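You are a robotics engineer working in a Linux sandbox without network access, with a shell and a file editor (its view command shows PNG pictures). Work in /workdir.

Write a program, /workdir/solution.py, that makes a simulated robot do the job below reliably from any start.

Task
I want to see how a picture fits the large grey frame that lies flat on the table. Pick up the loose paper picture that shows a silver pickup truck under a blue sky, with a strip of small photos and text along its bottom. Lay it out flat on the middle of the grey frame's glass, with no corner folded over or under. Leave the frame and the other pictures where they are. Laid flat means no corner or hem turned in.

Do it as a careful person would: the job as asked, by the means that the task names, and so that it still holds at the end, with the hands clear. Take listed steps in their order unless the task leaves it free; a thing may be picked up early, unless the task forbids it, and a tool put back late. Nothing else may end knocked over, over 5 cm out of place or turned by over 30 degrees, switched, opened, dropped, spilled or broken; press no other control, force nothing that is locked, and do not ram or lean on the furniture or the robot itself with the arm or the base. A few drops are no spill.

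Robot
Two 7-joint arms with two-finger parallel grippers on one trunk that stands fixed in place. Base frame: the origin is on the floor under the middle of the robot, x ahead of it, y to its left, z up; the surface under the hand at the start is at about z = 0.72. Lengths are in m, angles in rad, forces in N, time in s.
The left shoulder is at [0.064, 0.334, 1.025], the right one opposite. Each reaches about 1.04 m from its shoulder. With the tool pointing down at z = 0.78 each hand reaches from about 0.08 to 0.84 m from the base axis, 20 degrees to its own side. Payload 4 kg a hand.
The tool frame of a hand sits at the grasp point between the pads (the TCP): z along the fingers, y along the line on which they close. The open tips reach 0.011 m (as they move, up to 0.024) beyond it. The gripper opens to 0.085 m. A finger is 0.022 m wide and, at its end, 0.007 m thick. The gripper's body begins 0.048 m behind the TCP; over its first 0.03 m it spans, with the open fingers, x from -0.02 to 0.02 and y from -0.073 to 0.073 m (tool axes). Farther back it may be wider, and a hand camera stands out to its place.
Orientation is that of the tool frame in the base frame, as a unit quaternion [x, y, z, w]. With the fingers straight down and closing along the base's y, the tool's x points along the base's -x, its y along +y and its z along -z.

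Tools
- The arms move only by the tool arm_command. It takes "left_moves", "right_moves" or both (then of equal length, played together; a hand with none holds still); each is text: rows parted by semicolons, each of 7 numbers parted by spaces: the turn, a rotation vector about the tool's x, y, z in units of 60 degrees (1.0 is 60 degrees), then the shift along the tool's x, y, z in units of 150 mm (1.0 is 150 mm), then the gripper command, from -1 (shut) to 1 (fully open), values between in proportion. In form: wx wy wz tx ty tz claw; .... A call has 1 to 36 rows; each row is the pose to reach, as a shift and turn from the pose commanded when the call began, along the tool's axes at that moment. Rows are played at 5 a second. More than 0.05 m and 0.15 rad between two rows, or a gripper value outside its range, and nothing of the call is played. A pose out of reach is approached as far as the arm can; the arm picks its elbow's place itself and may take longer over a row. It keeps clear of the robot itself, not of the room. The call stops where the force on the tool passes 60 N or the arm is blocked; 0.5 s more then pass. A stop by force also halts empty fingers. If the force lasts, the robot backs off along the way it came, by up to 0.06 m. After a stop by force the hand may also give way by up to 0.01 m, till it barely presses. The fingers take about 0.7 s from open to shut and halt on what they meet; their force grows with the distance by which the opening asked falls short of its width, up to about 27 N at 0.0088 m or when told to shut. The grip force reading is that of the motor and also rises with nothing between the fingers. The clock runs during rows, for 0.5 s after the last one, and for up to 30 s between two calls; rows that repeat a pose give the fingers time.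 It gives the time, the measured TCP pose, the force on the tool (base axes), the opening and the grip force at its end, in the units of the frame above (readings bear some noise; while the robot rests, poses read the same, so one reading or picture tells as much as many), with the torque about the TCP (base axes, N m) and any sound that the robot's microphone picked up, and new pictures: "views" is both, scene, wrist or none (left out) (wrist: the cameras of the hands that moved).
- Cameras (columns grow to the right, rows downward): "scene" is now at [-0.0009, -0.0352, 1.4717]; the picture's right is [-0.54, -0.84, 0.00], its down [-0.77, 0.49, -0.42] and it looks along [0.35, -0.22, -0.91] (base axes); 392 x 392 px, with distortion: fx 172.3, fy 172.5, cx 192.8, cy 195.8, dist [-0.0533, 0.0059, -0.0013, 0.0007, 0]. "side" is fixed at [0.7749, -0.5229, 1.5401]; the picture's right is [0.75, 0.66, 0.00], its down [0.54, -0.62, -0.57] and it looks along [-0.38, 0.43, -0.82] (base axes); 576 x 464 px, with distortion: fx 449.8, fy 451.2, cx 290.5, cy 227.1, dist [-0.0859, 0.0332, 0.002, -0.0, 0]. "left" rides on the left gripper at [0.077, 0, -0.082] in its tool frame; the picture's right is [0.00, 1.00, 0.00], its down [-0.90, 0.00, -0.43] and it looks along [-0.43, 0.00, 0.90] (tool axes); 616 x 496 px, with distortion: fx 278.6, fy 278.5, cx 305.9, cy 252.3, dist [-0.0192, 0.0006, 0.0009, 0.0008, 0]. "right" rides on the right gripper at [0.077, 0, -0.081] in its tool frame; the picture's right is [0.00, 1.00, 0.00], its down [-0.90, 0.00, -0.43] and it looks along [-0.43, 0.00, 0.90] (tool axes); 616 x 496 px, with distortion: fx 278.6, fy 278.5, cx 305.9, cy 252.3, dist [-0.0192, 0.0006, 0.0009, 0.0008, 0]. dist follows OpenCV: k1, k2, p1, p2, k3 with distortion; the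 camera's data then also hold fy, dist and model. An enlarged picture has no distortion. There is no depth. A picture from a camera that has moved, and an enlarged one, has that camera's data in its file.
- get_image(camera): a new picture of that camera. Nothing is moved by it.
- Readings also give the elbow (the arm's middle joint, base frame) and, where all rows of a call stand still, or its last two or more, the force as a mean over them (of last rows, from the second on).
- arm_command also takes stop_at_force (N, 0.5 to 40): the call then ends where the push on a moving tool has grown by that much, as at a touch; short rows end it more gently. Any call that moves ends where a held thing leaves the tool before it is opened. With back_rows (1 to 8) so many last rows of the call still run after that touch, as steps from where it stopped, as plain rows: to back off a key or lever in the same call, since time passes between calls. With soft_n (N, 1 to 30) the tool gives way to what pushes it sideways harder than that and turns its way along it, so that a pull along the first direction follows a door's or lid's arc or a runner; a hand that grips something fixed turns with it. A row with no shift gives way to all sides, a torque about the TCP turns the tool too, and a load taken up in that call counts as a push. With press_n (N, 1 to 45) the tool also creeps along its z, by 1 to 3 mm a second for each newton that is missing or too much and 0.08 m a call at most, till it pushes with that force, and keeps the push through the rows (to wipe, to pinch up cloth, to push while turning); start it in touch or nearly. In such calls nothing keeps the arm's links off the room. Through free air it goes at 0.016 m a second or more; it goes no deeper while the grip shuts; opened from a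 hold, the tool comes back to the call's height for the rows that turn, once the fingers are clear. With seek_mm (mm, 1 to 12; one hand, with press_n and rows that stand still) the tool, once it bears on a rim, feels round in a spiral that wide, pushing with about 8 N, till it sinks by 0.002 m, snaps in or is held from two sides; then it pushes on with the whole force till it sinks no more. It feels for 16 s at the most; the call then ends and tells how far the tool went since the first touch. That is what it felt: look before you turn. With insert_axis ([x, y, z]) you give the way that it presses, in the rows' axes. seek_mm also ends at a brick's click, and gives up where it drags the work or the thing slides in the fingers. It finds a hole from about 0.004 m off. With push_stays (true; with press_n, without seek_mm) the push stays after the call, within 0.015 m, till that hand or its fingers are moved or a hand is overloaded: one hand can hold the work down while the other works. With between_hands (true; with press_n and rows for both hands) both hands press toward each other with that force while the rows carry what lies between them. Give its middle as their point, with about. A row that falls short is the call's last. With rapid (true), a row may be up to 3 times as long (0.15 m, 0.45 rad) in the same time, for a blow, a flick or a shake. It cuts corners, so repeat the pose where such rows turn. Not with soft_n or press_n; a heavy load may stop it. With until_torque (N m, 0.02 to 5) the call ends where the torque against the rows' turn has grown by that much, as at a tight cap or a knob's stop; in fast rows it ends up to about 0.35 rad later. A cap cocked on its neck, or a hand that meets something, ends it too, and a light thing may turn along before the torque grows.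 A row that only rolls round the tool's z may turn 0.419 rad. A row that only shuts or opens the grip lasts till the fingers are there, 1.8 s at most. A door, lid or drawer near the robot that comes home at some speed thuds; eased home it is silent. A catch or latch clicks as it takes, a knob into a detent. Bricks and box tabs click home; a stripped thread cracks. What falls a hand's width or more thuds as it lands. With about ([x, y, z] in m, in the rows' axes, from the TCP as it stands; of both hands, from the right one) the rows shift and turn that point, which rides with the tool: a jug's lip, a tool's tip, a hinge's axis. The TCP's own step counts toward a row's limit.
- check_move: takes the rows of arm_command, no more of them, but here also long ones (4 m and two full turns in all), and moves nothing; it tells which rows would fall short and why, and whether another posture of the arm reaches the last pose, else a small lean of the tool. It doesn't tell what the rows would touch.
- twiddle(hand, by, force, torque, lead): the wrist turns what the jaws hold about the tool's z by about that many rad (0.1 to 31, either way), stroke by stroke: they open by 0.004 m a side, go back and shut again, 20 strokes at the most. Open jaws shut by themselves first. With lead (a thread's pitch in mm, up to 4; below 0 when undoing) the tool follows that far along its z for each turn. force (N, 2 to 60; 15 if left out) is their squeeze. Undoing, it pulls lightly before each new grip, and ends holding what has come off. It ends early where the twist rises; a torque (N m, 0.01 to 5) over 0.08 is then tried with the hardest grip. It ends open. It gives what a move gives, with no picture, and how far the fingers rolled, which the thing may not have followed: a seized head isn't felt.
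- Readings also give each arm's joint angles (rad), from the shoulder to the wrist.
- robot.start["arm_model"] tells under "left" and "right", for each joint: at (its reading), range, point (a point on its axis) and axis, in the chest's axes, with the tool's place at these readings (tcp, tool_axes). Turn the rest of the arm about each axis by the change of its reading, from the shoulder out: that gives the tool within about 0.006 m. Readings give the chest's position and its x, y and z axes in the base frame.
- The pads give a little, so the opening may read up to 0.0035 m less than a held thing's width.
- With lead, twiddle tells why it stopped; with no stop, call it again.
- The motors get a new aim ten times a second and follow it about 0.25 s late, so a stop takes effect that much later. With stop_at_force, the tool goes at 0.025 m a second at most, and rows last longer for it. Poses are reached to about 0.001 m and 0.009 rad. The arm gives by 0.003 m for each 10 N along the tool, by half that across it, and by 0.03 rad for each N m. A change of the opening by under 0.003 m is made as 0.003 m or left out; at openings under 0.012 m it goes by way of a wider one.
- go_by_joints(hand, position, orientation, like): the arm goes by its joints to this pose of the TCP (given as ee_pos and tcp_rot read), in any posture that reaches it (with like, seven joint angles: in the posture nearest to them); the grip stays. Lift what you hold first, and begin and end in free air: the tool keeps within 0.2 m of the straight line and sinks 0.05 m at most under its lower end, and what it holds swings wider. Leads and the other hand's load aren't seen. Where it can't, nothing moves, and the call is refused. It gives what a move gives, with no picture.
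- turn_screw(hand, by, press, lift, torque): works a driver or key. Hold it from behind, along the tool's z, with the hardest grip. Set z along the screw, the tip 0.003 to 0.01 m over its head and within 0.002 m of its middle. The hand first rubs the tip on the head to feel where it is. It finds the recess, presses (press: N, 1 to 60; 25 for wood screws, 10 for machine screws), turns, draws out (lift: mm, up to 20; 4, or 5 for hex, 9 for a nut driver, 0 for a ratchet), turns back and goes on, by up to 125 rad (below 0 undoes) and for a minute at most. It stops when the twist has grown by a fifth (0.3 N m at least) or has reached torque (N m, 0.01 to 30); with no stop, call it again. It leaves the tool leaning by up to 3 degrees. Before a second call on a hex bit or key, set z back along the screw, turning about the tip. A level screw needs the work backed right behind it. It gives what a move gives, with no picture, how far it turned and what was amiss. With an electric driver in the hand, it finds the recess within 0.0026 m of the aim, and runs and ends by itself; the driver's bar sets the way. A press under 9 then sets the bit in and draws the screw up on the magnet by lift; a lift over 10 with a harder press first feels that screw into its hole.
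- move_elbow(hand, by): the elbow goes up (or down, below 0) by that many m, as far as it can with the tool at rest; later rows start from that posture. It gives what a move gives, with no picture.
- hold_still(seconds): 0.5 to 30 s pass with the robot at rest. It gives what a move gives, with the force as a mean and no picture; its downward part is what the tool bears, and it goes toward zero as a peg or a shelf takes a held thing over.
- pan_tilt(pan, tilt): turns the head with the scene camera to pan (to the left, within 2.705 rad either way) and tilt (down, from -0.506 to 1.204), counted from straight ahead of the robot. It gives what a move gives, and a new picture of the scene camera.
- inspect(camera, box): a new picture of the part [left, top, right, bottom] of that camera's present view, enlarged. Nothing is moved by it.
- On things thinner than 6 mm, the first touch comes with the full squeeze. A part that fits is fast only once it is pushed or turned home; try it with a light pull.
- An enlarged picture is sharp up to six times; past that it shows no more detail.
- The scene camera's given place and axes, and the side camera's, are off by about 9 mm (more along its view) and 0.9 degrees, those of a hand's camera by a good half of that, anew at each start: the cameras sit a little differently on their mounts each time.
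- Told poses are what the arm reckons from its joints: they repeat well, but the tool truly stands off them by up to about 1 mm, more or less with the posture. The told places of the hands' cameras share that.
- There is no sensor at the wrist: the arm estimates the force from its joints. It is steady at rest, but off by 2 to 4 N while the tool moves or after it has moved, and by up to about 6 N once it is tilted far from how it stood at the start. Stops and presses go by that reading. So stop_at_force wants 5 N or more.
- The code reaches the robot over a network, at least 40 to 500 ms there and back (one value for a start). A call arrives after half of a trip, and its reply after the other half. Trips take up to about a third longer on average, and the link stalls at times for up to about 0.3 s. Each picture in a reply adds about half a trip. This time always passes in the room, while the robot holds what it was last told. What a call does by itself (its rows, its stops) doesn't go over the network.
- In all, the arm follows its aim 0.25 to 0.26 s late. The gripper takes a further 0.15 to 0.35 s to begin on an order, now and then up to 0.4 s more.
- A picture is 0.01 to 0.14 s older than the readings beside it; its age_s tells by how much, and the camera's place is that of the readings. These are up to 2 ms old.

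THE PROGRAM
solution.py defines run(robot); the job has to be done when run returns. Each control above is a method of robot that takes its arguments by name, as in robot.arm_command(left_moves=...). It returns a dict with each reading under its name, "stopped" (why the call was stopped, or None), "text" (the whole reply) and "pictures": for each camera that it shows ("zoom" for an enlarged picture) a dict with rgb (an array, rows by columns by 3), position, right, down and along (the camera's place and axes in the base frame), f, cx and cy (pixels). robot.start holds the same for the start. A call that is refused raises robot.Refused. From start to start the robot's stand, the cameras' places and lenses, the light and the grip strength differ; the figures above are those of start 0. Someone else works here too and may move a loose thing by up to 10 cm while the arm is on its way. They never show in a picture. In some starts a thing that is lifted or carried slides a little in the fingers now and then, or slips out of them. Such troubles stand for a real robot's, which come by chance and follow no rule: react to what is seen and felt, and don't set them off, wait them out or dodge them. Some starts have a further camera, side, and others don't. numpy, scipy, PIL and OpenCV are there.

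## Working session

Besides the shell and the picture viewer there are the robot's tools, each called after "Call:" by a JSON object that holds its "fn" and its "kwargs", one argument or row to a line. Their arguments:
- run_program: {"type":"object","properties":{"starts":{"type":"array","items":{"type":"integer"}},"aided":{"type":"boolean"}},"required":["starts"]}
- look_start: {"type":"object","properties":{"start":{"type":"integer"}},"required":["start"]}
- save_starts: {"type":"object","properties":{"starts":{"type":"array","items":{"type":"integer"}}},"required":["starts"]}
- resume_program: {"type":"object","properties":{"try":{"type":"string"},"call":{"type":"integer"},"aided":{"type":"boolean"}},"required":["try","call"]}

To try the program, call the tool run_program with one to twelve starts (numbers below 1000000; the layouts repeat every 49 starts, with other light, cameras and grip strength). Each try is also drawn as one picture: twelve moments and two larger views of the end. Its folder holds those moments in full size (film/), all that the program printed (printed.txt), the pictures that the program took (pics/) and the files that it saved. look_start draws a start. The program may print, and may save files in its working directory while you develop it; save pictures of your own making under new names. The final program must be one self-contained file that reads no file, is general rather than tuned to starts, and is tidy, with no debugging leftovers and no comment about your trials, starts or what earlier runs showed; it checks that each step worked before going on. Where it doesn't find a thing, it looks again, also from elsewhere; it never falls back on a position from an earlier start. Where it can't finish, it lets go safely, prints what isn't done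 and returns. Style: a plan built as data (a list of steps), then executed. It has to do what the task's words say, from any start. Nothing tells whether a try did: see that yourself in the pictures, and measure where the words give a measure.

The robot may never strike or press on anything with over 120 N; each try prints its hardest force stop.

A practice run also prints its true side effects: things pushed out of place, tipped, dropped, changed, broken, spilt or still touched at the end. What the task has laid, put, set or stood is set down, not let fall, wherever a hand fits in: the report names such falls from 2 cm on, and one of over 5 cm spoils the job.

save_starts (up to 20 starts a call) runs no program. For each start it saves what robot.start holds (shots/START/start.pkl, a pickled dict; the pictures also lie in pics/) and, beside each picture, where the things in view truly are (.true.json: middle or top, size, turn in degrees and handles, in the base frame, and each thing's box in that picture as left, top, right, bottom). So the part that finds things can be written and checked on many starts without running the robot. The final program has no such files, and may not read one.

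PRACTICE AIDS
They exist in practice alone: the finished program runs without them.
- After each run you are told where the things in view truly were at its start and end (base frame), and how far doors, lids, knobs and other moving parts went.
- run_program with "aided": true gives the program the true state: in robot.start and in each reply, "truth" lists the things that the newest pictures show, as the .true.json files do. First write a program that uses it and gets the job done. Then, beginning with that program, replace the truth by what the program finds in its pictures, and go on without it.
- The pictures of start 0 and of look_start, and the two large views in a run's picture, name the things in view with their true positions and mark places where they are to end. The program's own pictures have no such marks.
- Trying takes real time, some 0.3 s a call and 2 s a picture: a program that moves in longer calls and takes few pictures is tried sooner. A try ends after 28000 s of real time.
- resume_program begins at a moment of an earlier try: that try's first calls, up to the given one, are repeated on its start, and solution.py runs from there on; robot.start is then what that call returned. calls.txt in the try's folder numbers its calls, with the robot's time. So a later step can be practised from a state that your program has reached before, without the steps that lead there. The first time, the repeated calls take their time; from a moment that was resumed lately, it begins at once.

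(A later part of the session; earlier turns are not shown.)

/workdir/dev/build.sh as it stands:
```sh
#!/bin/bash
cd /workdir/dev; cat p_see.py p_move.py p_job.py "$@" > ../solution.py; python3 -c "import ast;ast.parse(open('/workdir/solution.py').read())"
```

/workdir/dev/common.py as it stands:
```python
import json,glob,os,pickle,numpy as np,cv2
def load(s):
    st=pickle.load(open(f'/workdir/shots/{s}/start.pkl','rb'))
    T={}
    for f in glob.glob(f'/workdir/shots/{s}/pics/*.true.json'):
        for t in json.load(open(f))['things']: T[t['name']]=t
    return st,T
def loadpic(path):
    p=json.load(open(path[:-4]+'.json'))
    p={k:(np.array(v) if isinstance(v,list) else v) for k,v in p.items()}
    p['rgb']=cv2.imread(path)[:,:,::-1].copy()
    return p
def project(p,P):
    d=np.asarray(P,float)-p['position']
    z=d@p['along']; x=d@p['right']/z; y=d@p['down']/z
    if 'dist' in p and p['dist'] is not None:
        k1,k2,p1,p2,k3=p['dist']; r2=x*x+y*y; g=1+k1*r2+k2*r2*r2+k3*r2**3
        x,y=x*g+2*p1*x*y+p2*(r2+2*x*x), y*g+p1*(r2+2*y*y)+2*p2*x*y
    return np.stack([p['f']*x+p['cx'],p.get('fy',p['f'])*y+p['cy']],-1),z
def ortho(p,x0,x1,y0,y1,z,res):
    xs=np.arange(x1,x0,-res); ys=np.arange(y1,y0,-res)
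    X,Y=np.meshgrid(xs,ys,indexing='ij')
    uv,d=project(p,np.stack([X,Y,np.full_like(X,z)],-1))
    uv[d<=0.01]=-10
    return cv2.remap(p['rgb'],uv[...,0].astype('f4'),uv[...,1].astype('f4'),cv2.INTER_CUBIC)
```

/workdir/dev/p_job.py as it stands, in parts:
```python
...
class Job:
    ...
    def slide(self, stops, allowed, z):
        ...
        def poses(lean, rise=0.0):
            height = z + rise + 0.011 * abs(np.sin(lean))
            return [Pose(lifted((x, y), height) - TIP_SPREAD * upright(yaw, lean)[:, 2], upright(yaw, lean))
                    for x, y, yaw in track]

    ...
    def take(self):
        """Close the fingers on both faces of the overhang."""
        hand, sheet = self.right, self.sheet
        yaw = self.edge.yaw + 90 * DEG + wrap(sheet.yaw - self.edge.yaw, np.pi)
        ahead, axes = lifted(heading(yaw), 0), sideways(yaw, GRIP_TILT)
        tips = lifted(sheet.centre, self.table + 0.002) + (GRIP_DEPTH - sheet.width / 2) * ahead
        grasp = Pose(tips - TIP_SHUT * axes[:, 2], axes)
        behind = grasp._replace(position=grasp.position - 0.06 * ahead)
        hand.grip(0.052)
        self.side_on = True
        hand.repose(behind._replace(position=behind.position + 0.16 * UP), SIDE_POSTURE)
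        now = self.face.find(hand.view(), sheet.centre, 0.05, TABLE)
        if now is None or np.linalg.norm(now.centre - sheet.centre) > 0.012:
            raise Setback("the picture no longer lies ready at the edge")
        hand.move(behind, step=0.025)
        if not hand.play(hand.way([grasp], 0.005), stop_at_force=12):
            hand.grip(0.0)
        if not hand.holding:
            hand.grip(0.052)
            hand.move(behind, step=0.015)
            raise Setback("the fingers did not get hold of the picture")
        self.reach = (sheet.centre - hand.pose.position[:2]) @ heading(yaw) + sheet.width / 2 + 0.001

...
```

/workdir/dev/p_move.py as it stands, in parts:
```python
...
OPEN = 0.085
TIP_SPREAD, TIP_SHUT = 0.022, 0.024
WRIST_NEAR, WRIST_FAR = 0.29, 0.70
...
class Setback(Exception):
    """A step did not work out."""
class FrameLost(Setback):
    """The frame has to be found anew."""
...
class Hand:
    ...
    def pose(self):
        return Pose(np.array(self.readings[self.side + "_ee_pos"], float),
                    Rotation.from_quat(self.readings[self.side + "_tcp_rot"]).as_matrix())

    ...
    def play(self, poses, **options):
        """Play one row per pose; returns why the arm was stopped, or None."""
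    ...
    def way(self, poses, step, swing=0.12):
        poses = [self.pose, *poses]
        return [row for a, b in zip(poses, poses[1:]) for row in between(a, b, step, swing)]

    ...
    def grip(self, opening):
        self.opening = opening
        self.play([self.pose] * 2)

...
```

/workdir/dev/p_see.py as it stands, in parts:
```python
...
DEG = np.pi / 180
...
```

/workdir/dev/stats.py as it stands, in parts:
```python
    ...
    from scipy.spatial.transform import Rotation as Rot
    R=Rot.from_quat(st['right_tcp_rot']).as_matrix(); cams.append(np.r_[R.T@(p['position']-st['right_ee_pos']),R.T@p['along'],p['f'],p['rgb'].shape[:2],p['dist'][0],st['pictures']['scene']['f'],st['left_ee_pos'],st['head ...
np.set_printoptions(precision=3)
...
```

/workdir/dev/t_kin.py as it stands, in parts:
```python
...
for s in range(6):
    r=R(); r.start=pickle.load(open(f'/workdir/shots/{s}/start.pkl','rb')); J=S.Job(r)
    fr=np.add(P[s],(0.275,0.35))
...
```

Call:
{"fn": "run_program", "kwargs": {
  "starts": [9,10,11,12,13,14,15,16]
}}

```text
start 9: the program ran to its end; ended at 110 s after 45 calls; force stops 0; side effects: none; picture: runs/013_start9/film.png
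truly, at the start (base frame, m): silver pickup picture middle [0.48, -0.45, 0.72], its own corners [[0.372, -0.569, 0.72], [0.566, -0.586, 0.72], [0.588, -0.332, 0.72], [0.394, -0.315, 0.72]], 100% lying open; grey frame recess top [0.755, -0.1, 0.728], turned 93.0 degrees; rag middle [0.745, -0.56, 0.722], its own corners [[0.654, -0.457, 0.721], [0.635, -0.487, 0.723], [0.851, -0.496, 0.724], [0.862, -0.49, 0.721]], 50% lying open
truly, at the end (base frame, m): silver pickup picture middle [0.753, -0.1, 0.728], its own corners [[0.662, -0.232, 0.731], [0.857, -0.222, 0.728], [0.844, 0.033, 0.728], [0.649, 0.023, 0.731]], 100% lying open; grey frame recess top [0.755, -0.1, 0.728], turned 93.0 degrees; purple brochure page middle [0.785, 0.212, 0.72], its own corners [[0.636, 0.118, 0.72], [0.926, 0.106, 0.72], [0.934, 0.305, 0.72], [0.645, 0.318, 0.721]], 100% lying open; black pickup picture middle [0.796, 0.207, 0.721], its own corners [[0.648, 0.102, 0.72], [0.945, 0.102, 0.72], [0.945, 0.312, 0.72], [0.648, 0.312, 0.721]], 100% lying open; large picture frame middle [0.755, -0.1, 0.727], turned 93.0 degrees; grey frame glass middle [0.755, -0.1, 0.727], turned 93.0 degrees; spotted backing board middle [0.755, -0.1, 0.724], turned 93.0 degrees; rag middle [0.745, -0.56, 0.722], its own corners [[0.654, -0.457, 0.721], [0.635, -0.487, 0.723], [0.851, -0.496, 0.724], [0.862, -0.49, 0.721]], 50% lying open
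truly, parts that move: white frame strut turns from 0 (shut) to 38 (open) degrees: 38.4 at the start, 38.4 to 38.4 on the way, 38.4 at the end
Done: the picture lies flat on the middle of the glass.

start 10: the program ran to its end; ended at 106 s after 46 calls; force stops 0; side effects: none; picture: runs/013_start10/film.png
truly, at the start (base frame, m): silver pickup picture middle [0.43, -0.4, 0.72], its own corners [[0.322, -0.519, 0.72], [0.516, -0.536, 0.72], [0.538, -0.282, 0.72], [0.344, -0.265, 0.72]], 100% lying open; grey frame recess top [0.705, -0.05, 0.728], turned 93.0 degrees; rag middle [0.695, -0.51, 0.722], its own corners [[0.604, -0.407, 0.721], [0.585, -0.437, 0.723], [0.801, -0.446, 0.724], [0.812, -0.44, 0.721]], 50% lying open; large picture frame middle [0.705, -0.05, 0.727], turned 93.0 degrees; grey frame glass middle [0.705, -0.05, 0.727], turned 93.0 degrees; spotted backing board middle [0.705, -0.05, 0.724], turned 93.0 degrees
truly, at the end (base frame, m): silver pickup picture middle [0.704, -0.051, 0.728], its own corners [[0.614, -0.184, 0.731], [0.809, -0.172, 0.728], [0.794, 0.082, 0.728], [0.599, 0.071, 0.732]], 100% lying open; grey frame recess top [0.705, -0.05, 0.728], turned 93.0 degrees; purple brochure page middle [0.735, 0.262, 0.72], its own corners [[0.586, 0.168, 0.72], [0.876, 0.156, 0.72], [0.884, 0.355, 0.72], [0.595, 0.368, 0.721]], 100% lying open; black pickup picture middle [0.746, 0.257, 0.721], its own corners [[0.598, 0.152, 0.72], [0.895, 0.152, 0.72], [0.895, 0.362, 0.72], [0.598, 0.362, 0.721]], 100% lying open; rag middle [0.695, -0.51, 0.722], its own corners [[0.604, -0.407, 0.721], [0.585, -0.437, 0.723], [0.801, -0.446, 0.724], [0.812, -0.44, 0.721]], 50% lying open; large picture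 frame middle [0.705, -0.05, 0.727], turned 93.0 degrees; grey frame glass middle [0.705, -0.05, 0.727], turned 93.0 degrees; spotted backing board middle [0.705, -0.05, 0.724], turned 93.0 degrees
truly, parts that move: white frame strut turns from 0 (shut) to 38 (open) degrees: 38.4 at the start, 38.4 to 38.4 on the way, 38.4 at the end
Done: the picture lies flat on the middle of the glass.

start 11: the program ran to its end; ended at 122 s after 46 calls; force stops 0; side effects: none; picture: runs/013_start11/film.png
truly, at the start (base frame, m): silver pickup picture middle [0.43, -0.45, 0.72], its own corners [[0.322, -0.569, 0.72], [0.516, -0.586, 0.72], [0.538, -0.332, 0.72], [0.344, -0.315, 0.72]], 100% lying open; grey frame recess top [0.705, -0.1, 0.728], turned 93.0 degrees; purple brochure page middle [0.735, 0.212, 0.72], its own corners [[0.586, 0.118, 0.72], [0.876, 0.106, 0.72], [0.884, 0.305, 0.72], [0.595, 0.318, 0.721]], 100% lying open; black pickup picture middle [0.746, 0.207, 0.721], its own corners [[0.598, 0.102, 0.72], [0.895, 0.102, 0.72], [0.895, 0.312, 0.72], [0.598, 0.312, 0.721]], 100% lying open; large picture frame middle [0.705, -0.1, 0.727], turned 93.0 degrees; grey frame glass middle [0.705, -0.1, 0.727], turned 93.0 degrees; spotted backing board middle [0.705, -0.1, 0.724], turned 93.0 degrees; rag middle [0.695, -0.56, 0.722], its own corners [[0.604, -0.457, 0.721], [0.585, -0.487, 0.723], [0.801, -0.496, 0.724], [0.812, -0.49, 0.721]], 50% lying open
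truly, at the end (base frame, m): silver pickup picture middle [0.703, -0.098, 0.728], its own corners [[0.614, -0.231, 0.731], [0.809, -0.219, 0.728], [0.792, 0.036, 0.728], [0.598, 0.023, 0.732]], 100% lying open; grey frame recess top [0.705, -0.1, 0.728], turned 93.0 degrees; purple brochure page middle [0.735, 0.212, 0.72], its own corners [[0.586, 0.118, 0.72], [0.876, 0.106, 0.72], [0.884, 0.305, 0.72], [0.595, 0.318, 0.721]], 100% lying open; black pickup picture middle [0.746, 0.207, 0.721], its own corners [[0.598, 0.102, 0.72], [0.895, 0.102, 0.72], [0.895, 0.312, 0.72], [0.598, 0.312, 0.721]], 100% lying open; large picture frame middle [0.705, -0.1, 0.727], turned 93.0 degrees; grey frame glass middle [0.705, -0.1, 0.727], turned 93.0 degrees; spotted backing board middle [0.705, -0.1, 0.724], turned 93.0 degrees; rag middle [0.695, -0.56, 0.722], its own corners [[0.604, -0.457, 0.721], [0.585, -0.487, 0.723], [0.801, -0.496, 0.724], [0.812, -0.49, 0.721]], 50% lying open
truly, parts that move: white frame strut turns from 0 (shut) to 38 (open) degrees: 38.4 at the start, 38.4 to 38.4 on the way, 38.4 at the end
Done: the picture lies flat on the middle of the glass.

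start 12: the program ran to its end; ended at 124 s after 45 calls; force stops 0; side effects: none; picture: runs/013_start12/film.png
truly, at the start (base frame, m): silver pickup picture middle [0.38, -0.45, 0.72], its own corners [[0.272, -0.569, 0.72], [0.466, -0.586, 0.72], [0.488, -0.331, 0.72], [0.294, -0.314, 0.72]], 100% lying open; grey frame recess top [0.655, -0.1, 0.728], turned 93.0 degrees; rag middle [0.645, -0.56, 0.722], its own corners [[0.554, -0.457, 0.721], [0.535, -0.486, 0.723], [0.751, -0.495, 0.724], [0.762, -0.49, 0.721]], 50% lying open; large picture frame middle [0.655, -0.1, 0.727], turned 93.0 degrees; grey frame glass middle [0.655, -0.1, 0.727], turned 93.0 degrees; spotted backing board middle [0.655, -0.1, 0.724], turned 93.0 degrees
truly, at the end (base frame, m): silver pickup picture middle [0.653, -0.1, 0.728], its own corners [[0.563, -0.233, 0.731], [0.757, -0.223, 0.728], [0.744, 0.032, 0.728], [0.549, 0.022, 0.731]], 100% lying open; grey frame recess top [0.655, -0.1, 0.728], turned 93.0 degrees; purple brochure page middle [0.685, 0.212, 0.72], its own corners [[0.536, 0.118, 0.72], [0.825, 0.106, 0.72], [0.834, 0.306, 0.72], [0.545, 0.318, 0.721]], 100% lying open; black pickup picture middle [0.696, 0.207, 0.721], its own corners [[0.548, 0.102, 0.72], [0.844, 0.102, 0.72], [0.844, 0.312, 0.72], [0.547, 0.312, 0.721]], 100% lying open; large picture frame middle [0.655, -0.1, 0.727], turned 93.0 degrees; grey frame glass middle [0.655, -0.1, 0.727], turned 93.0 degrees; spotted backing board middle [0.655, -0.1, 0.724], turned 93.0 degrees; rag middle [0.645, -0.56, 0.722], its own corners [[0.554, -0.457, 0.721], [0.535, -0.486, 0.723], [0.751, -0.495, 0.724], [0.762, -0.49, 0.721]], 50% lying open; picture frame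 middle [0.887, -0.374, 0.834], turned -98.0 degrees; white frame pane middle [0.891, -0.375, 0.831], turned -98.0 degrees; two pickups picture middle [0.892, -0.375, 0.831], its own corners [[0.862, -0.286, 0.73], [0.837, -0.451, 0.73], [0.922, -0.464, 0.932], [0.947, -0.299, 0.932]], 41% lying open
truly, parts that move: white frame strut turns from 0 (shut) to 38 (open) degrees: 38.4 at the start, 38.4 to 38.4 on the way, 38.4 at the end
Done: the picture lies flat on the middle of the glass.

start 13: the program ran to its end; ended at 113 s after 50 calls; force stops 0; side effects: none; picture: runs/013_start13/film.png
truly, at the start (base frame, m): silver pickup picture middle [0.43, -0.5, 0.72], its own corners [[0.322, -0.619, 0.72], [0.516, -0.636, 0.72], [0.538, -0.382, 0.72], [0.344, -0.365, 0.72]], 100% lying open; grey frame recess top [0.705, -0.15, 0.728], turned 93.0 degrees; rag middle [0.695, -0.61, 0.722], its own corners [[0.604, -0.507, 0.721], [0.585, -0.537, 0.723], [0.801, -0.546, 0.724], [0.812, -0.54, 0.721]], 50% lying open; picture frame middle [0.937, -0.425, 0.834], turned -99.0 degrees; white frame pane middle [0.941, -0.425, 0.831], turned -99.0 degrees; two pickups picture middle [0.942, -0.425, 0.831], its own corners [[0.912, -0.336, 0.73], [0.887, -0.501, 0.73], [0.972, -0.514, 0.932], [0.997, -0.349, 0.932]], 41% lying open
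truly, at the end (base frame, m): silver pickup picture middle [0.703, -0.149, 0.728], its own corners [[0.612, -0.282, 0.731], [0.807, -0.272, 0.728], [0.794, -0.017, 0.728], [0.599, -0.027, 0.731]], 100% lying open; grey frame recess top [0.705, -0.15, 0.728], turned 93.0 degrees; purple brochure page middle [0.735, 0.162, 0.72], its own corners [[0.586, 0.068, 0.72], [0.876, 0.056, 0.72], [0.884, 0.255, 0.72], [0.595, 0.268, 0.721]], 100% lying open; black pickup picture middle [0.746, 0.157, 0.721], its own corners [[0.598, 0.052, 0.72], [0.895, 0.052, 0.72], [0.895, 0.262, 0.72], [0.598, 0.262, 0.721]], 100% lying open; large picture frame middle [0.705, -0.15, 0.727], turned 93.0 degrees; grey frame glass middle [0.705, -0.15, 0.727], turned 93.0 degrees; spotted backing board middle [0.705, -0.15, 0.724], turned 93.0 degrees
truly, parts that move: white frame strut turns from 0 (shut) to 38 (open) degrees: 38.4 at the start, 38.4 to 38.4 on the way, 38.4 at the end
take it by its faces: the right arm cannot change its posture: it found no way there; nothing moved
Done: the picture lies flat on the middle of the glass.

start 14: the program ran to its end; ended at 110 s after 45 calls; force stops 0; side effects: none; picture: runs/013_start14/film.png
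truly, at the start (base frame, m): silver pickup picture middle [0.38, -0.5, 0.72], its own corners [[0.272, -0.619, 0.72], [0.466, -0.636, 0.72], [0.488, -0.382, 0.72], [0.294, -0.365, 0.72]], 100% lying open; grey frame recess top [0.655, -0.15, 0.728], turned 93.0 degrees; rag middle [0.645, -0.61, 0.722], its own corners [[0.554, -0.507, 0.721], [0.535, -0.537, 0.723], [0.751, -0.546, 0.724], [0.762, -0.54, 0.721]], 50% lying open; large picture frame middle [0.655, -0.15, 0.727], turned 93.0 degrees; grey frame glass middle [0.655, -0.15, 0.727], turned 93.0 degrees; spotted backing board middle [0.655, -0.15, 0.724], turned 93.0 degrees
truly, at the end (base frame, m): silver pickup picture middle [0.653, -0.15, 0.728], its own corners [[0.562, -0.282, 0.731], [0.757, -0.272, 0.728], [0.744, -0.017, 0.728], [0.549, -0.028, 0.731]], 100% lying open; grey frame recess top [0.655, -0.15, 0.728], turned 93.0 degrees; purple brochure page middle [0.685, 0.162, 0.72], its own corners [[0.536, 0.068, 0.72], [0.826, 0.056, 0.72], [0.834, 0.255, 0.72], [0.545, 0.268, 0.721]], 100% lying open; black pickup picture middle [0.696, 0.157, 0.721], its own corners [[0.548, 0.052, 0.72], [0.845, 0.052, 0.72], [0.845, 0.262, 0.72], [0.548, 0.262, 0.721]], 100% lying open; large picture frame middle [0.655, -0.15, 0.727], turned 93.0 degrees; grey frame glass middle [0.655, -0.15, 0.727], turned 93.0 degrees; spotted backing board middle [0.655, -0.15, 0.724], turned 93.0 degrees; picture frame middle [0.887, -0.424, 0.834], turned -99.0 degrees; rag middle [0.645, -0.61, 0.722], its own corners [[0.554, -0.507, 0.721], [0.535, -0.537, 0.723], [0.751, -0.546, 0.724], [0.762, -0.54, 0.721]], 50% lying open; white frame pane middle [0.891, -0.425, 0.831], turned -99.0 degrees; two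 pickups picture middle [0.892, -0.425, 0.831], its own corners [[0.862, -0.336, 0.73], [0.837, -0.501, 0.73], [0.922, -0.514, 0.932], [0.947, -0.349, 0.932]], 41% lying open
truly, parts that move: white frame strut turns from 0 (shut) to 38 (open) degrees: 38.4 at the start, 38.4 to 38.4 on the way, 38.4 at the end
Done: the picture lies flat on the middle of the glass.

start 15: the program ran to its end; ended at 119 s after 45 calls; force stops 0; side effects: none; picture: runs/013_start15/film.png
truly, at the start (base frame, m): silver pickup picture middle [0.48, -0.45, 0.72], its own corners [[0.372, -0.569, 0.72], [0.566, -0.586, 0.72], [0.588, -0.332, 0.72], [0.394, -0.315, 0.72]], 100% lying open; grey frame recess top [0.755, -0.1, 0.728], turned 93.0 degrees; rag middle [0.745, -0.56, 0.722], its own corners [[0.654, -0.457, 0.721], [0.635, -0.487, 0.723], [0.851, -0.496, 0.724], [0.862, -0.49, 0.721]], 50% lying open
truly, at the end (base frame, m): silver pickup picture middle [0.753, -0.102, 0.728], its own corners [[0.663, -0.234, 0.731], [0.857, -0.224, 0.728], [0.844, 0.031, 0.728], [0.649, 0.021, 0.731]], 100% lying open; grey frame recess top [0.755, -0.1, 0.728], turned 93.0 degrees; purple brochure page middle [0.785, 0.212, 0.72], its own corners [[0.636, 0.118, 0.72], [0.926, 0.106, 0.72], [0.934, 0.305, 0.72], [0.645, 0.318, 0.721]], 100% lying open; black pickup picture middle [0.796, 0.207, 0.721], its own corners [[0.648, 0.102, 0.72], [0.945, 0.102, 0.72], [0.945, 0.312, 0.72], [0.648, 0.312, 0.721]], 100% lying open; large picture frame middle [0.755, -0.1, 0.727], turned 93.0 degrees; grey frame glass middle [0.755, -0.1, 0.727], turned 93.0 degrees; spotted backing board middle [0.755, -0.1, 0.724], turned 93.0 degrees; rag middle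 [0.745, -0.56, 0.722], its own corners [[0.654, -0.457, 0.721], [0.635, -0.487, 0.723], [0.851, -0.496, 0.724], [0.862, -0.49, 0.721]], 50% lying open
truly, parts that move: white frame strut turns from 0 (shut) to 38 (open) degrees: 38.4 at the start, 38.4 to 38.4 on the way, 38.4 at the end
Done: the picture lies flat on the middle of the glass.

start 16: the program ran to its end; ended at 110 s after 46 calls; force stops 0; side effects: none; picture: runs/013_start16/film.png
truly, at the start (base frame, m): silver pickup picture middle [0.43, -0.4, 0.72], its own corners [[0.322, -0.519, 0.72], [0.516, -0.536, 0.72], [0.538, -0.282, 0.72], [0.344, -0.265, 0.72]], 100% lying open; grey frame recess top [0.705, -0.05, 0.728], turned 93.0 degrees; rag middle [0.695, -0.51, 0.722], its own corners [[0.604, -0.407, 0.721], [0.585, -0.437, 0.723], [0.801, -0.446, 0.724], [0.812, -0.44, 0.721]], 50% lying open; large picture frame middle [0.705, -0.05, 0.727], turned 93.0 degrees; grey frame glass middle [0.705, -0.05, 0.727], turned 93.0 degrees; spotted backing board middle [0.705, -0.05, 0.724], turned 93.0 degrees; purple brochure page middle [0.735, 0.262, 0.72], its own corners [[0.586, 0.168, 0.72], [0.876, 0.156, 0.72], [0.884, 0.355, 0.72], [0.595, 0.368, 0.721]], 100% lying open; black pickup picture middle [0.746, 0.257, 0.721], its own corners [[0.598, 0.152, 0.72], [0.895, 0.152, 0.72], [0.895, 0.362, 0.72], [0.598, 0.362, 0.721]], 100% lying open; picture frame middle [0.937, -0.325, 0.834], turned -99.0 degrees
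truly, at the end (base frame, m): silver pickup picture middle [0.702, -0.05, 0.728], its own corners [[0.612, -0.182, 0.731], [0.807, -0.171, 0.728], [0.792, 0.083, 0.728], [0.598, 0.072, 0.732]], 100% lying open; grey frame recess top [0.705, -0.05, 0.728], turned 93.0 degrees; purple brochure page middle [0.735, 0.262, 0.72], its own corners [[0.586, 0.168, 0.72], [0.876, 0.156, 0.72], [0.884, 0.355, 0.72], [0.595, 0.368, 0.721]], 100% lying open; black pickup picture middle [0.746, 0.257, 0.721], its own corners [[0.598, 0.152, 0.72], [0.895, 0.152, 0.72], [0.895, 0.362, 0.72], [0.598, 0.362, 0.721]], 100% lying open; rag middle [0.695, -0.51, 0.722], its own corners [[0.604, -0.407, 0.721], [0.585, -0.437, 0.723], [0.801, -0.446, 0.724], [0.812, -0.44, 0.721]], 50% lying open; large picture frame middle [0.705, -0.05, 0.727], turned 93.0 degrees; grey frame glass middle [0.705, -0.05, 0.727], turned 93.0 degrees; spotted backing board middle [0.705, -0.05, 0.724], turned 93.0 degrees
truly, parts that move: white frame strut turns from 0 (shut) to 38 (open) degrees: 38.4 at the start, 38.4 to 38.4 on the way, 38.4 at the end
Done: the picture lies flat on the middle of the glass.
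```

```bash
cd /workdir/dev && python3 vw.py ../runs/013_start* && for r in ../runs/013_start*; do echo $r; grep -E "calibrate|slide 0|find R|corners|table_edge" $r/log.txt | cut -c7-70 | tr '\n' '|'; echo; done; grep -B6 -A12 '!!' ../runs/013_start13/log.txt | cut -c1-200
```

```text
../runs/013_start10
 calibrate [-0.0073, -0.0005, -0.001, 0.0024, -0.0054, -0.0042]| table_edge R(0.2505 -0.6600 -89.81 0.0000 0.0000)| find R(0.4281 -0.3992 85.14 0.2563 0.1937)| find R(0.4288 -0.3992 85.12 0.2563 0.1937)| slide 0.7219| find R(0.3004 -0.6199 89.81 0.2563 0.1937)| find R(0.3009 -0.6202 89.71 0.2563 0.1937)| find R(0.7021 -0.0499 93.52 0.2563 0.1937)| corners True|
../runs/013_start11
 calibrate [0.0035, -0.0018, -0.0032, 0.0052, 0.0077, 0.0091]| table_edge R(0.2509 -0.6600 -89.97 0.0000 0.0000)| find R(0.4298 -0.4499 85.06 0.2568 0.1943)| find R(0.4300 -0.4504 84.76 0.2568 0.1943)| slide 0.7223| find R(0.3014 -0.6214 88.87 0.2568 0.1943)| find R(0.3014 -0.6203 88.90 0.2568 0.1943)| find R(0.7035 -0.0974 93.69 0.2568 0.1943)| corners True|
../runs/013_start12
 calibrate [0.0034, 0.0034, -0.0137, -0.0013, 0.007, 0.0023]| table_edge R(0.2016 -0.6600 -90.00 0.0000 0.0000)| find R(0.3796 -0.4500 85.04 0.2567 0.1940)| find R(0.3795 -0.4496 85.08 0.2567 0.1940)| slide 0.7218| find R(0.2535 -0.6183 89.69 0.2567 0.1940)| find R(0.2539 -0.6181 89.69 0.2567 0.1940)| find R(0.6532 -0.1009 93.09 0.2567 0.1940)| corners True|
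../runs/013_start13
 calibrate [-0.005, 0.0056, 0.0003, 0.0065, 0.0089, 0.0013]| table_edge R(0.2501 -0.6600 -89.77 0.0000 0.0000)| find R(0.4294 -0.5005 85.18 0.2566 0.1942)| find R(0.4301 -0.4999 85.12 0.2566 0.1942)| slide 0.7218| find R(0.3008 -0.6192 89.78 0.2566 0.1942)| find R(0.3012 -0.6199 89.75 0.2566 0.1942)| find R(0.3001 -0.6200 89.69 0.2566 0.1942)| find R(0.7026 -0.1491 93.15 0.2566 0.1942)| corners True|
../runs/013_start14
 calibrate [-0.0003, -0.0032, 0.0001, -0.0007, 0.0029, -0.0063]| table_edge R(0.2014 -0.6600 -89.93 0.0000 0.0000)| find R(0.3799 -0.4992 85.25 0.2568 0.1941)| find R(0.3800 -0.4992 85.08 0.2568 0.1941)| slide 0.7222| find R(0.2539 -0.6199 90.74 0.2568 0.1941)| find R(0.2530 -0.6209 90.72 0.2568 0.1941)| find R(0.6522 -0.1487 93.25 0.2568 0.1941)| corners True|
../runs/013_start15
 calibrate [0.003, -0.0012, -0.0037, -0.0048, -0.0051, -0.0122]| table_edge R(0.2998 -0.6600 -89.91 0.0000 0.0000)| find R(0.4791 -0.4503 84.96 0.2566 0.1942)| find R(0.4793 -0.4500 85.03 0.2566 0.1942)| slide 0.7223| find R(0.3518 -0.6174 89.86 0.2566 0.1942)| find R(0.3515 -0.6177 89.91 0.2566 0.1942)| find R(0.7534 -0.1025 93.00 0.2566 0.1942)| corners True|
../runs/013_start16
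 calibrate [-0.0034, 0.0022, 0.0044, -0.0005, -0.0083, 0.0068]| table_edge R(0.2498 -0.6600 -90.26 0.0000 0.0000)| find R(0.4281 -0.3996 84.92 0.2571 0.1944)| find R(0.4294 -0.3988 85.14 0.2571 0.1944)| slide 0.7224| find R(0.3025 -0.6186 89.83 0.2571 0.1944)| find R(0.3018 -0.6192 89.68 0.2571 0.1944)| find R(0.7013 -0.0499 93.21 0.2571 0.1944)| corners True|
../runs/013_start9
 calibrate [0.0025, 0.0018, -0.0068, 0.0008, -0.0012, -0.0016]| table_edge R(0.3000 -0.6600 -90.19 0.0000 0.0000)| find R(0.4795 -0.4511 84.82 0.2563 0.1938)| find R(0.4788 -0.4507 84.88 0.2563 0.1938)| slide 0.7219| find R(0.3523 -0.6193 89.43 0.2563 0.1938)| find R(0.3526 -0.6198 89.38 0.2563 0.1938)| find R(0.7531 -0.1003 92.87 0.2563 0.1938)| corners True|
       slide 0.7218
    > right 4 {} t 41.7 [0.3012, -0.619, 0.8905] err 0.0005 F [1.2, -0.9, 1.1] w 0.0361 q [-0.3, 0.44, 0.79, 2.0, -0.4, 0.87, -1.75] 
    > right 4 {} t 43.1 [0.3072, -0.6201, 1.0045] err 0.0008 F [0.8, -0.4, 0.2] w 0.0361 q [-0.2, 0.23, 0.89, 1.82, -0.28, 1.15, -1.96] 
       find R(0.3008 -0.6192 89.78 0.2566 0.1942)
== slide it over the edge t 43.1
    > right 2 {} t 45.3 [0.307, -0.6203, 1.004] err 0.0006 F [0.7, -0.1, 1.0] w 0.0521 q [-0.2, 0.24, 0.89, 1.82, -0.28, 1.15, -1.96] 
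!! the right arm cannot change its posture: it found no way there; nothing moved
== take it by its faces t 45.3
    > right 11 {} t 51.7 [0.3049, -0.6197, 1.0059] err 0.0011 F [1.4, 0.8, -1.4] w 0.0521 q [0.0, 0.31, 1.2, 1.82, -0.38, 1.2, -1.82] 
       find R(0.3012 -0.6199 89.75 0.2566 0.1942)
== locate the picture t 51.7
== slide it over the edge t 51.7
    > right 2 {} t 53.4 [0.3052, -0.6195, 1.006] err 0.0004 F [1.2, 1.3, -1.0] w 0.0521 q [0.01, 0.3, 1.2, 1.82, -0.38, 1.2, -1.83] 
       find R(0.3001 -0.6200 89.69 0.2566 0.1942)
    > right 7 {} t 65.6 [0.1506, -0.6188, 0.7314] err 0.0007 F [0.7, -2.2, -0.9] w 0.0521 q [-2.05, 1.28, 0.16, 2.03, 2.04, -1.28, -1.34] 
    > right 12 {'stop_at_force': 12} t 68.7 [0.21, -0.6195, 0.7325] err 0.0007 F [1.2, -2.3, -0.9] w 0.0521 q [-1.96, 1.29, 0.08, 2.12, 1.88, -1.2, -1.27] 
    > right 2 {} t 70.7 [0.2102, -0.6198, 0.7323] err 0.0004 F [0.0, -3.1, -1.8] w 0.0017 q [-1.96, 1.29, 0.08, 2.12, 1.88, -1.19, -1.27] 
== take it by its faces t 70.7
    > right 21 {} t 75.6 [0.3656, -0.6376, 0.9262] err 0.0013 F [-0.2, -2.2, -1.8] w 0.0017 q [-1.68, 0.75, -0.19, 2.33, 1.57, -1.12, -1.65] 
```

View /workdir/dev/o.png

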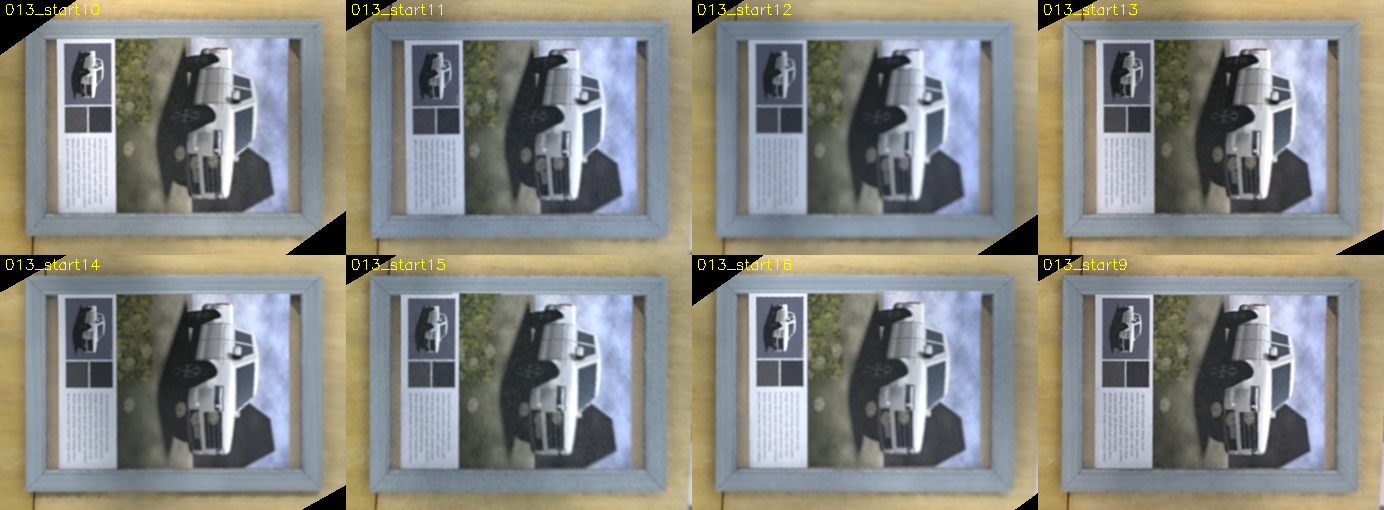

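```bash
cd /workdir/dev && python3 - <<'E'
s=open('p_job.py').read()
s=s.replace("TIP_SPREAD","TIP").replace("TIP_SHUT","TIP")
open('p_job.py','w').write(s)
s=open('p_move.py').read()
s=s.replace("TIP_SPREAD, TIP_SHUT = 0.022, 0.024","TIP = 0.024             # how far the tips of the nearly shut fingers reach beyond the TCP")
open('p_move.py','w').write(s)
E
cat > p_fault.py <<'E'


# ---- development fault injection
import os as _os
_FAULTS={}
_run=run
def run(robot):
    key=tuple(np.round(robot.start['right_ee_pos'],3).tolist())
    kind,val=_FAULTS.get(key,('none',0)); print('FAULT',kind,val)
    st={'done':False}
    bear=Job.bear
    def drop(self,poses,frac,options):
        rows=self.right.way(poses,**options); k=max(1,int(frac*len(rows))); h=self.right; o=h.pose
        rs=(rows+[rows[-1]]*4)[:k+3]
        if len(rs)>36: h.play(rs[:-30]); k-=len(rs)-30; rs=rs[-30:]; o=h.pose
        txt='; '.join(' '.join('%.5f'%v for v in [*Rotation.from_matrix(o.axes.T@p.axes).as_rotvec()/(60*DEG),*o.axes.T@(p.position-o.position)/0.15,-1 if i<k-1 else -0.5]) for i,p in enumerate(rs))
        h.readings.update(robot.arm_command(right_moves=txt,views='none')); h.grip(0.02); h.grip(0.0)
        robot.get_image(camera='left')
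        self.sheet=self.sheet._replace(centre=h.pose.position[:2]); st['done']=True
        raise Setback('emulated slip')
    def b(self,*poses,**options):
        if not st['done']:
            if kind=='carry' and len(poses)>15: drop(self,poses,val,options)
            if kind=='lift' and len(poses)==5: drop(self,poses,val,options)
            if kind=='lay' and len(poses)==7: drop(self,poses,val,options)
        return bear(self,*poses,**options)
    Job.bear=b
    over=Job.over
    if kind=='off':
        Job.over=lambda self,bed,*a: over(self,bed._replace(centre=bed.centre+val[:2],yaw=bed.yaw+val[2]*DEG),*a)
    ff=Job.follow_frame
    def f(self):
        if kind=='lost' and not st['done'] and self.right.pose.position[1]>-0.4: st['done']=True; raise FrameLost('emulated')
        return ff(self)
    Job.follow_frame=f
    _run(robot)
E
cat > mkfault.py <<'E'
import sys,pickle,numpy as np,subprocess
F=eval(sys.argv[1]); d={}
for s,f in F.items(): d[tuple(np.round(pickle.load(open(f'/workdir/shots/{s}/start.pkl','rb'))['right_ee_pos'],3).tolist())]=f
assert len(d)==len(F)
open('/workdir/dev/p_fault_gen.py','w').write(open('/workdir/dev/p_fault.py').read().replace('_FAULTS={}','_FAULTS='+repr(d)))
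subprocess.run(['/workdir/dev/build.sh','p_dbg.py','p_fault_gen.py'])
E
python3 mkfault.py "{0:('carry',0.35),1:('carry',0.55),2:('carry',0.7),3:('carry',1.0),4:('lift',1.0),5:('off',(0.03,0,0)),6:('off',(-0.01,0.025,10)),7:('lost',0)}"
```

```text
(no output)
```

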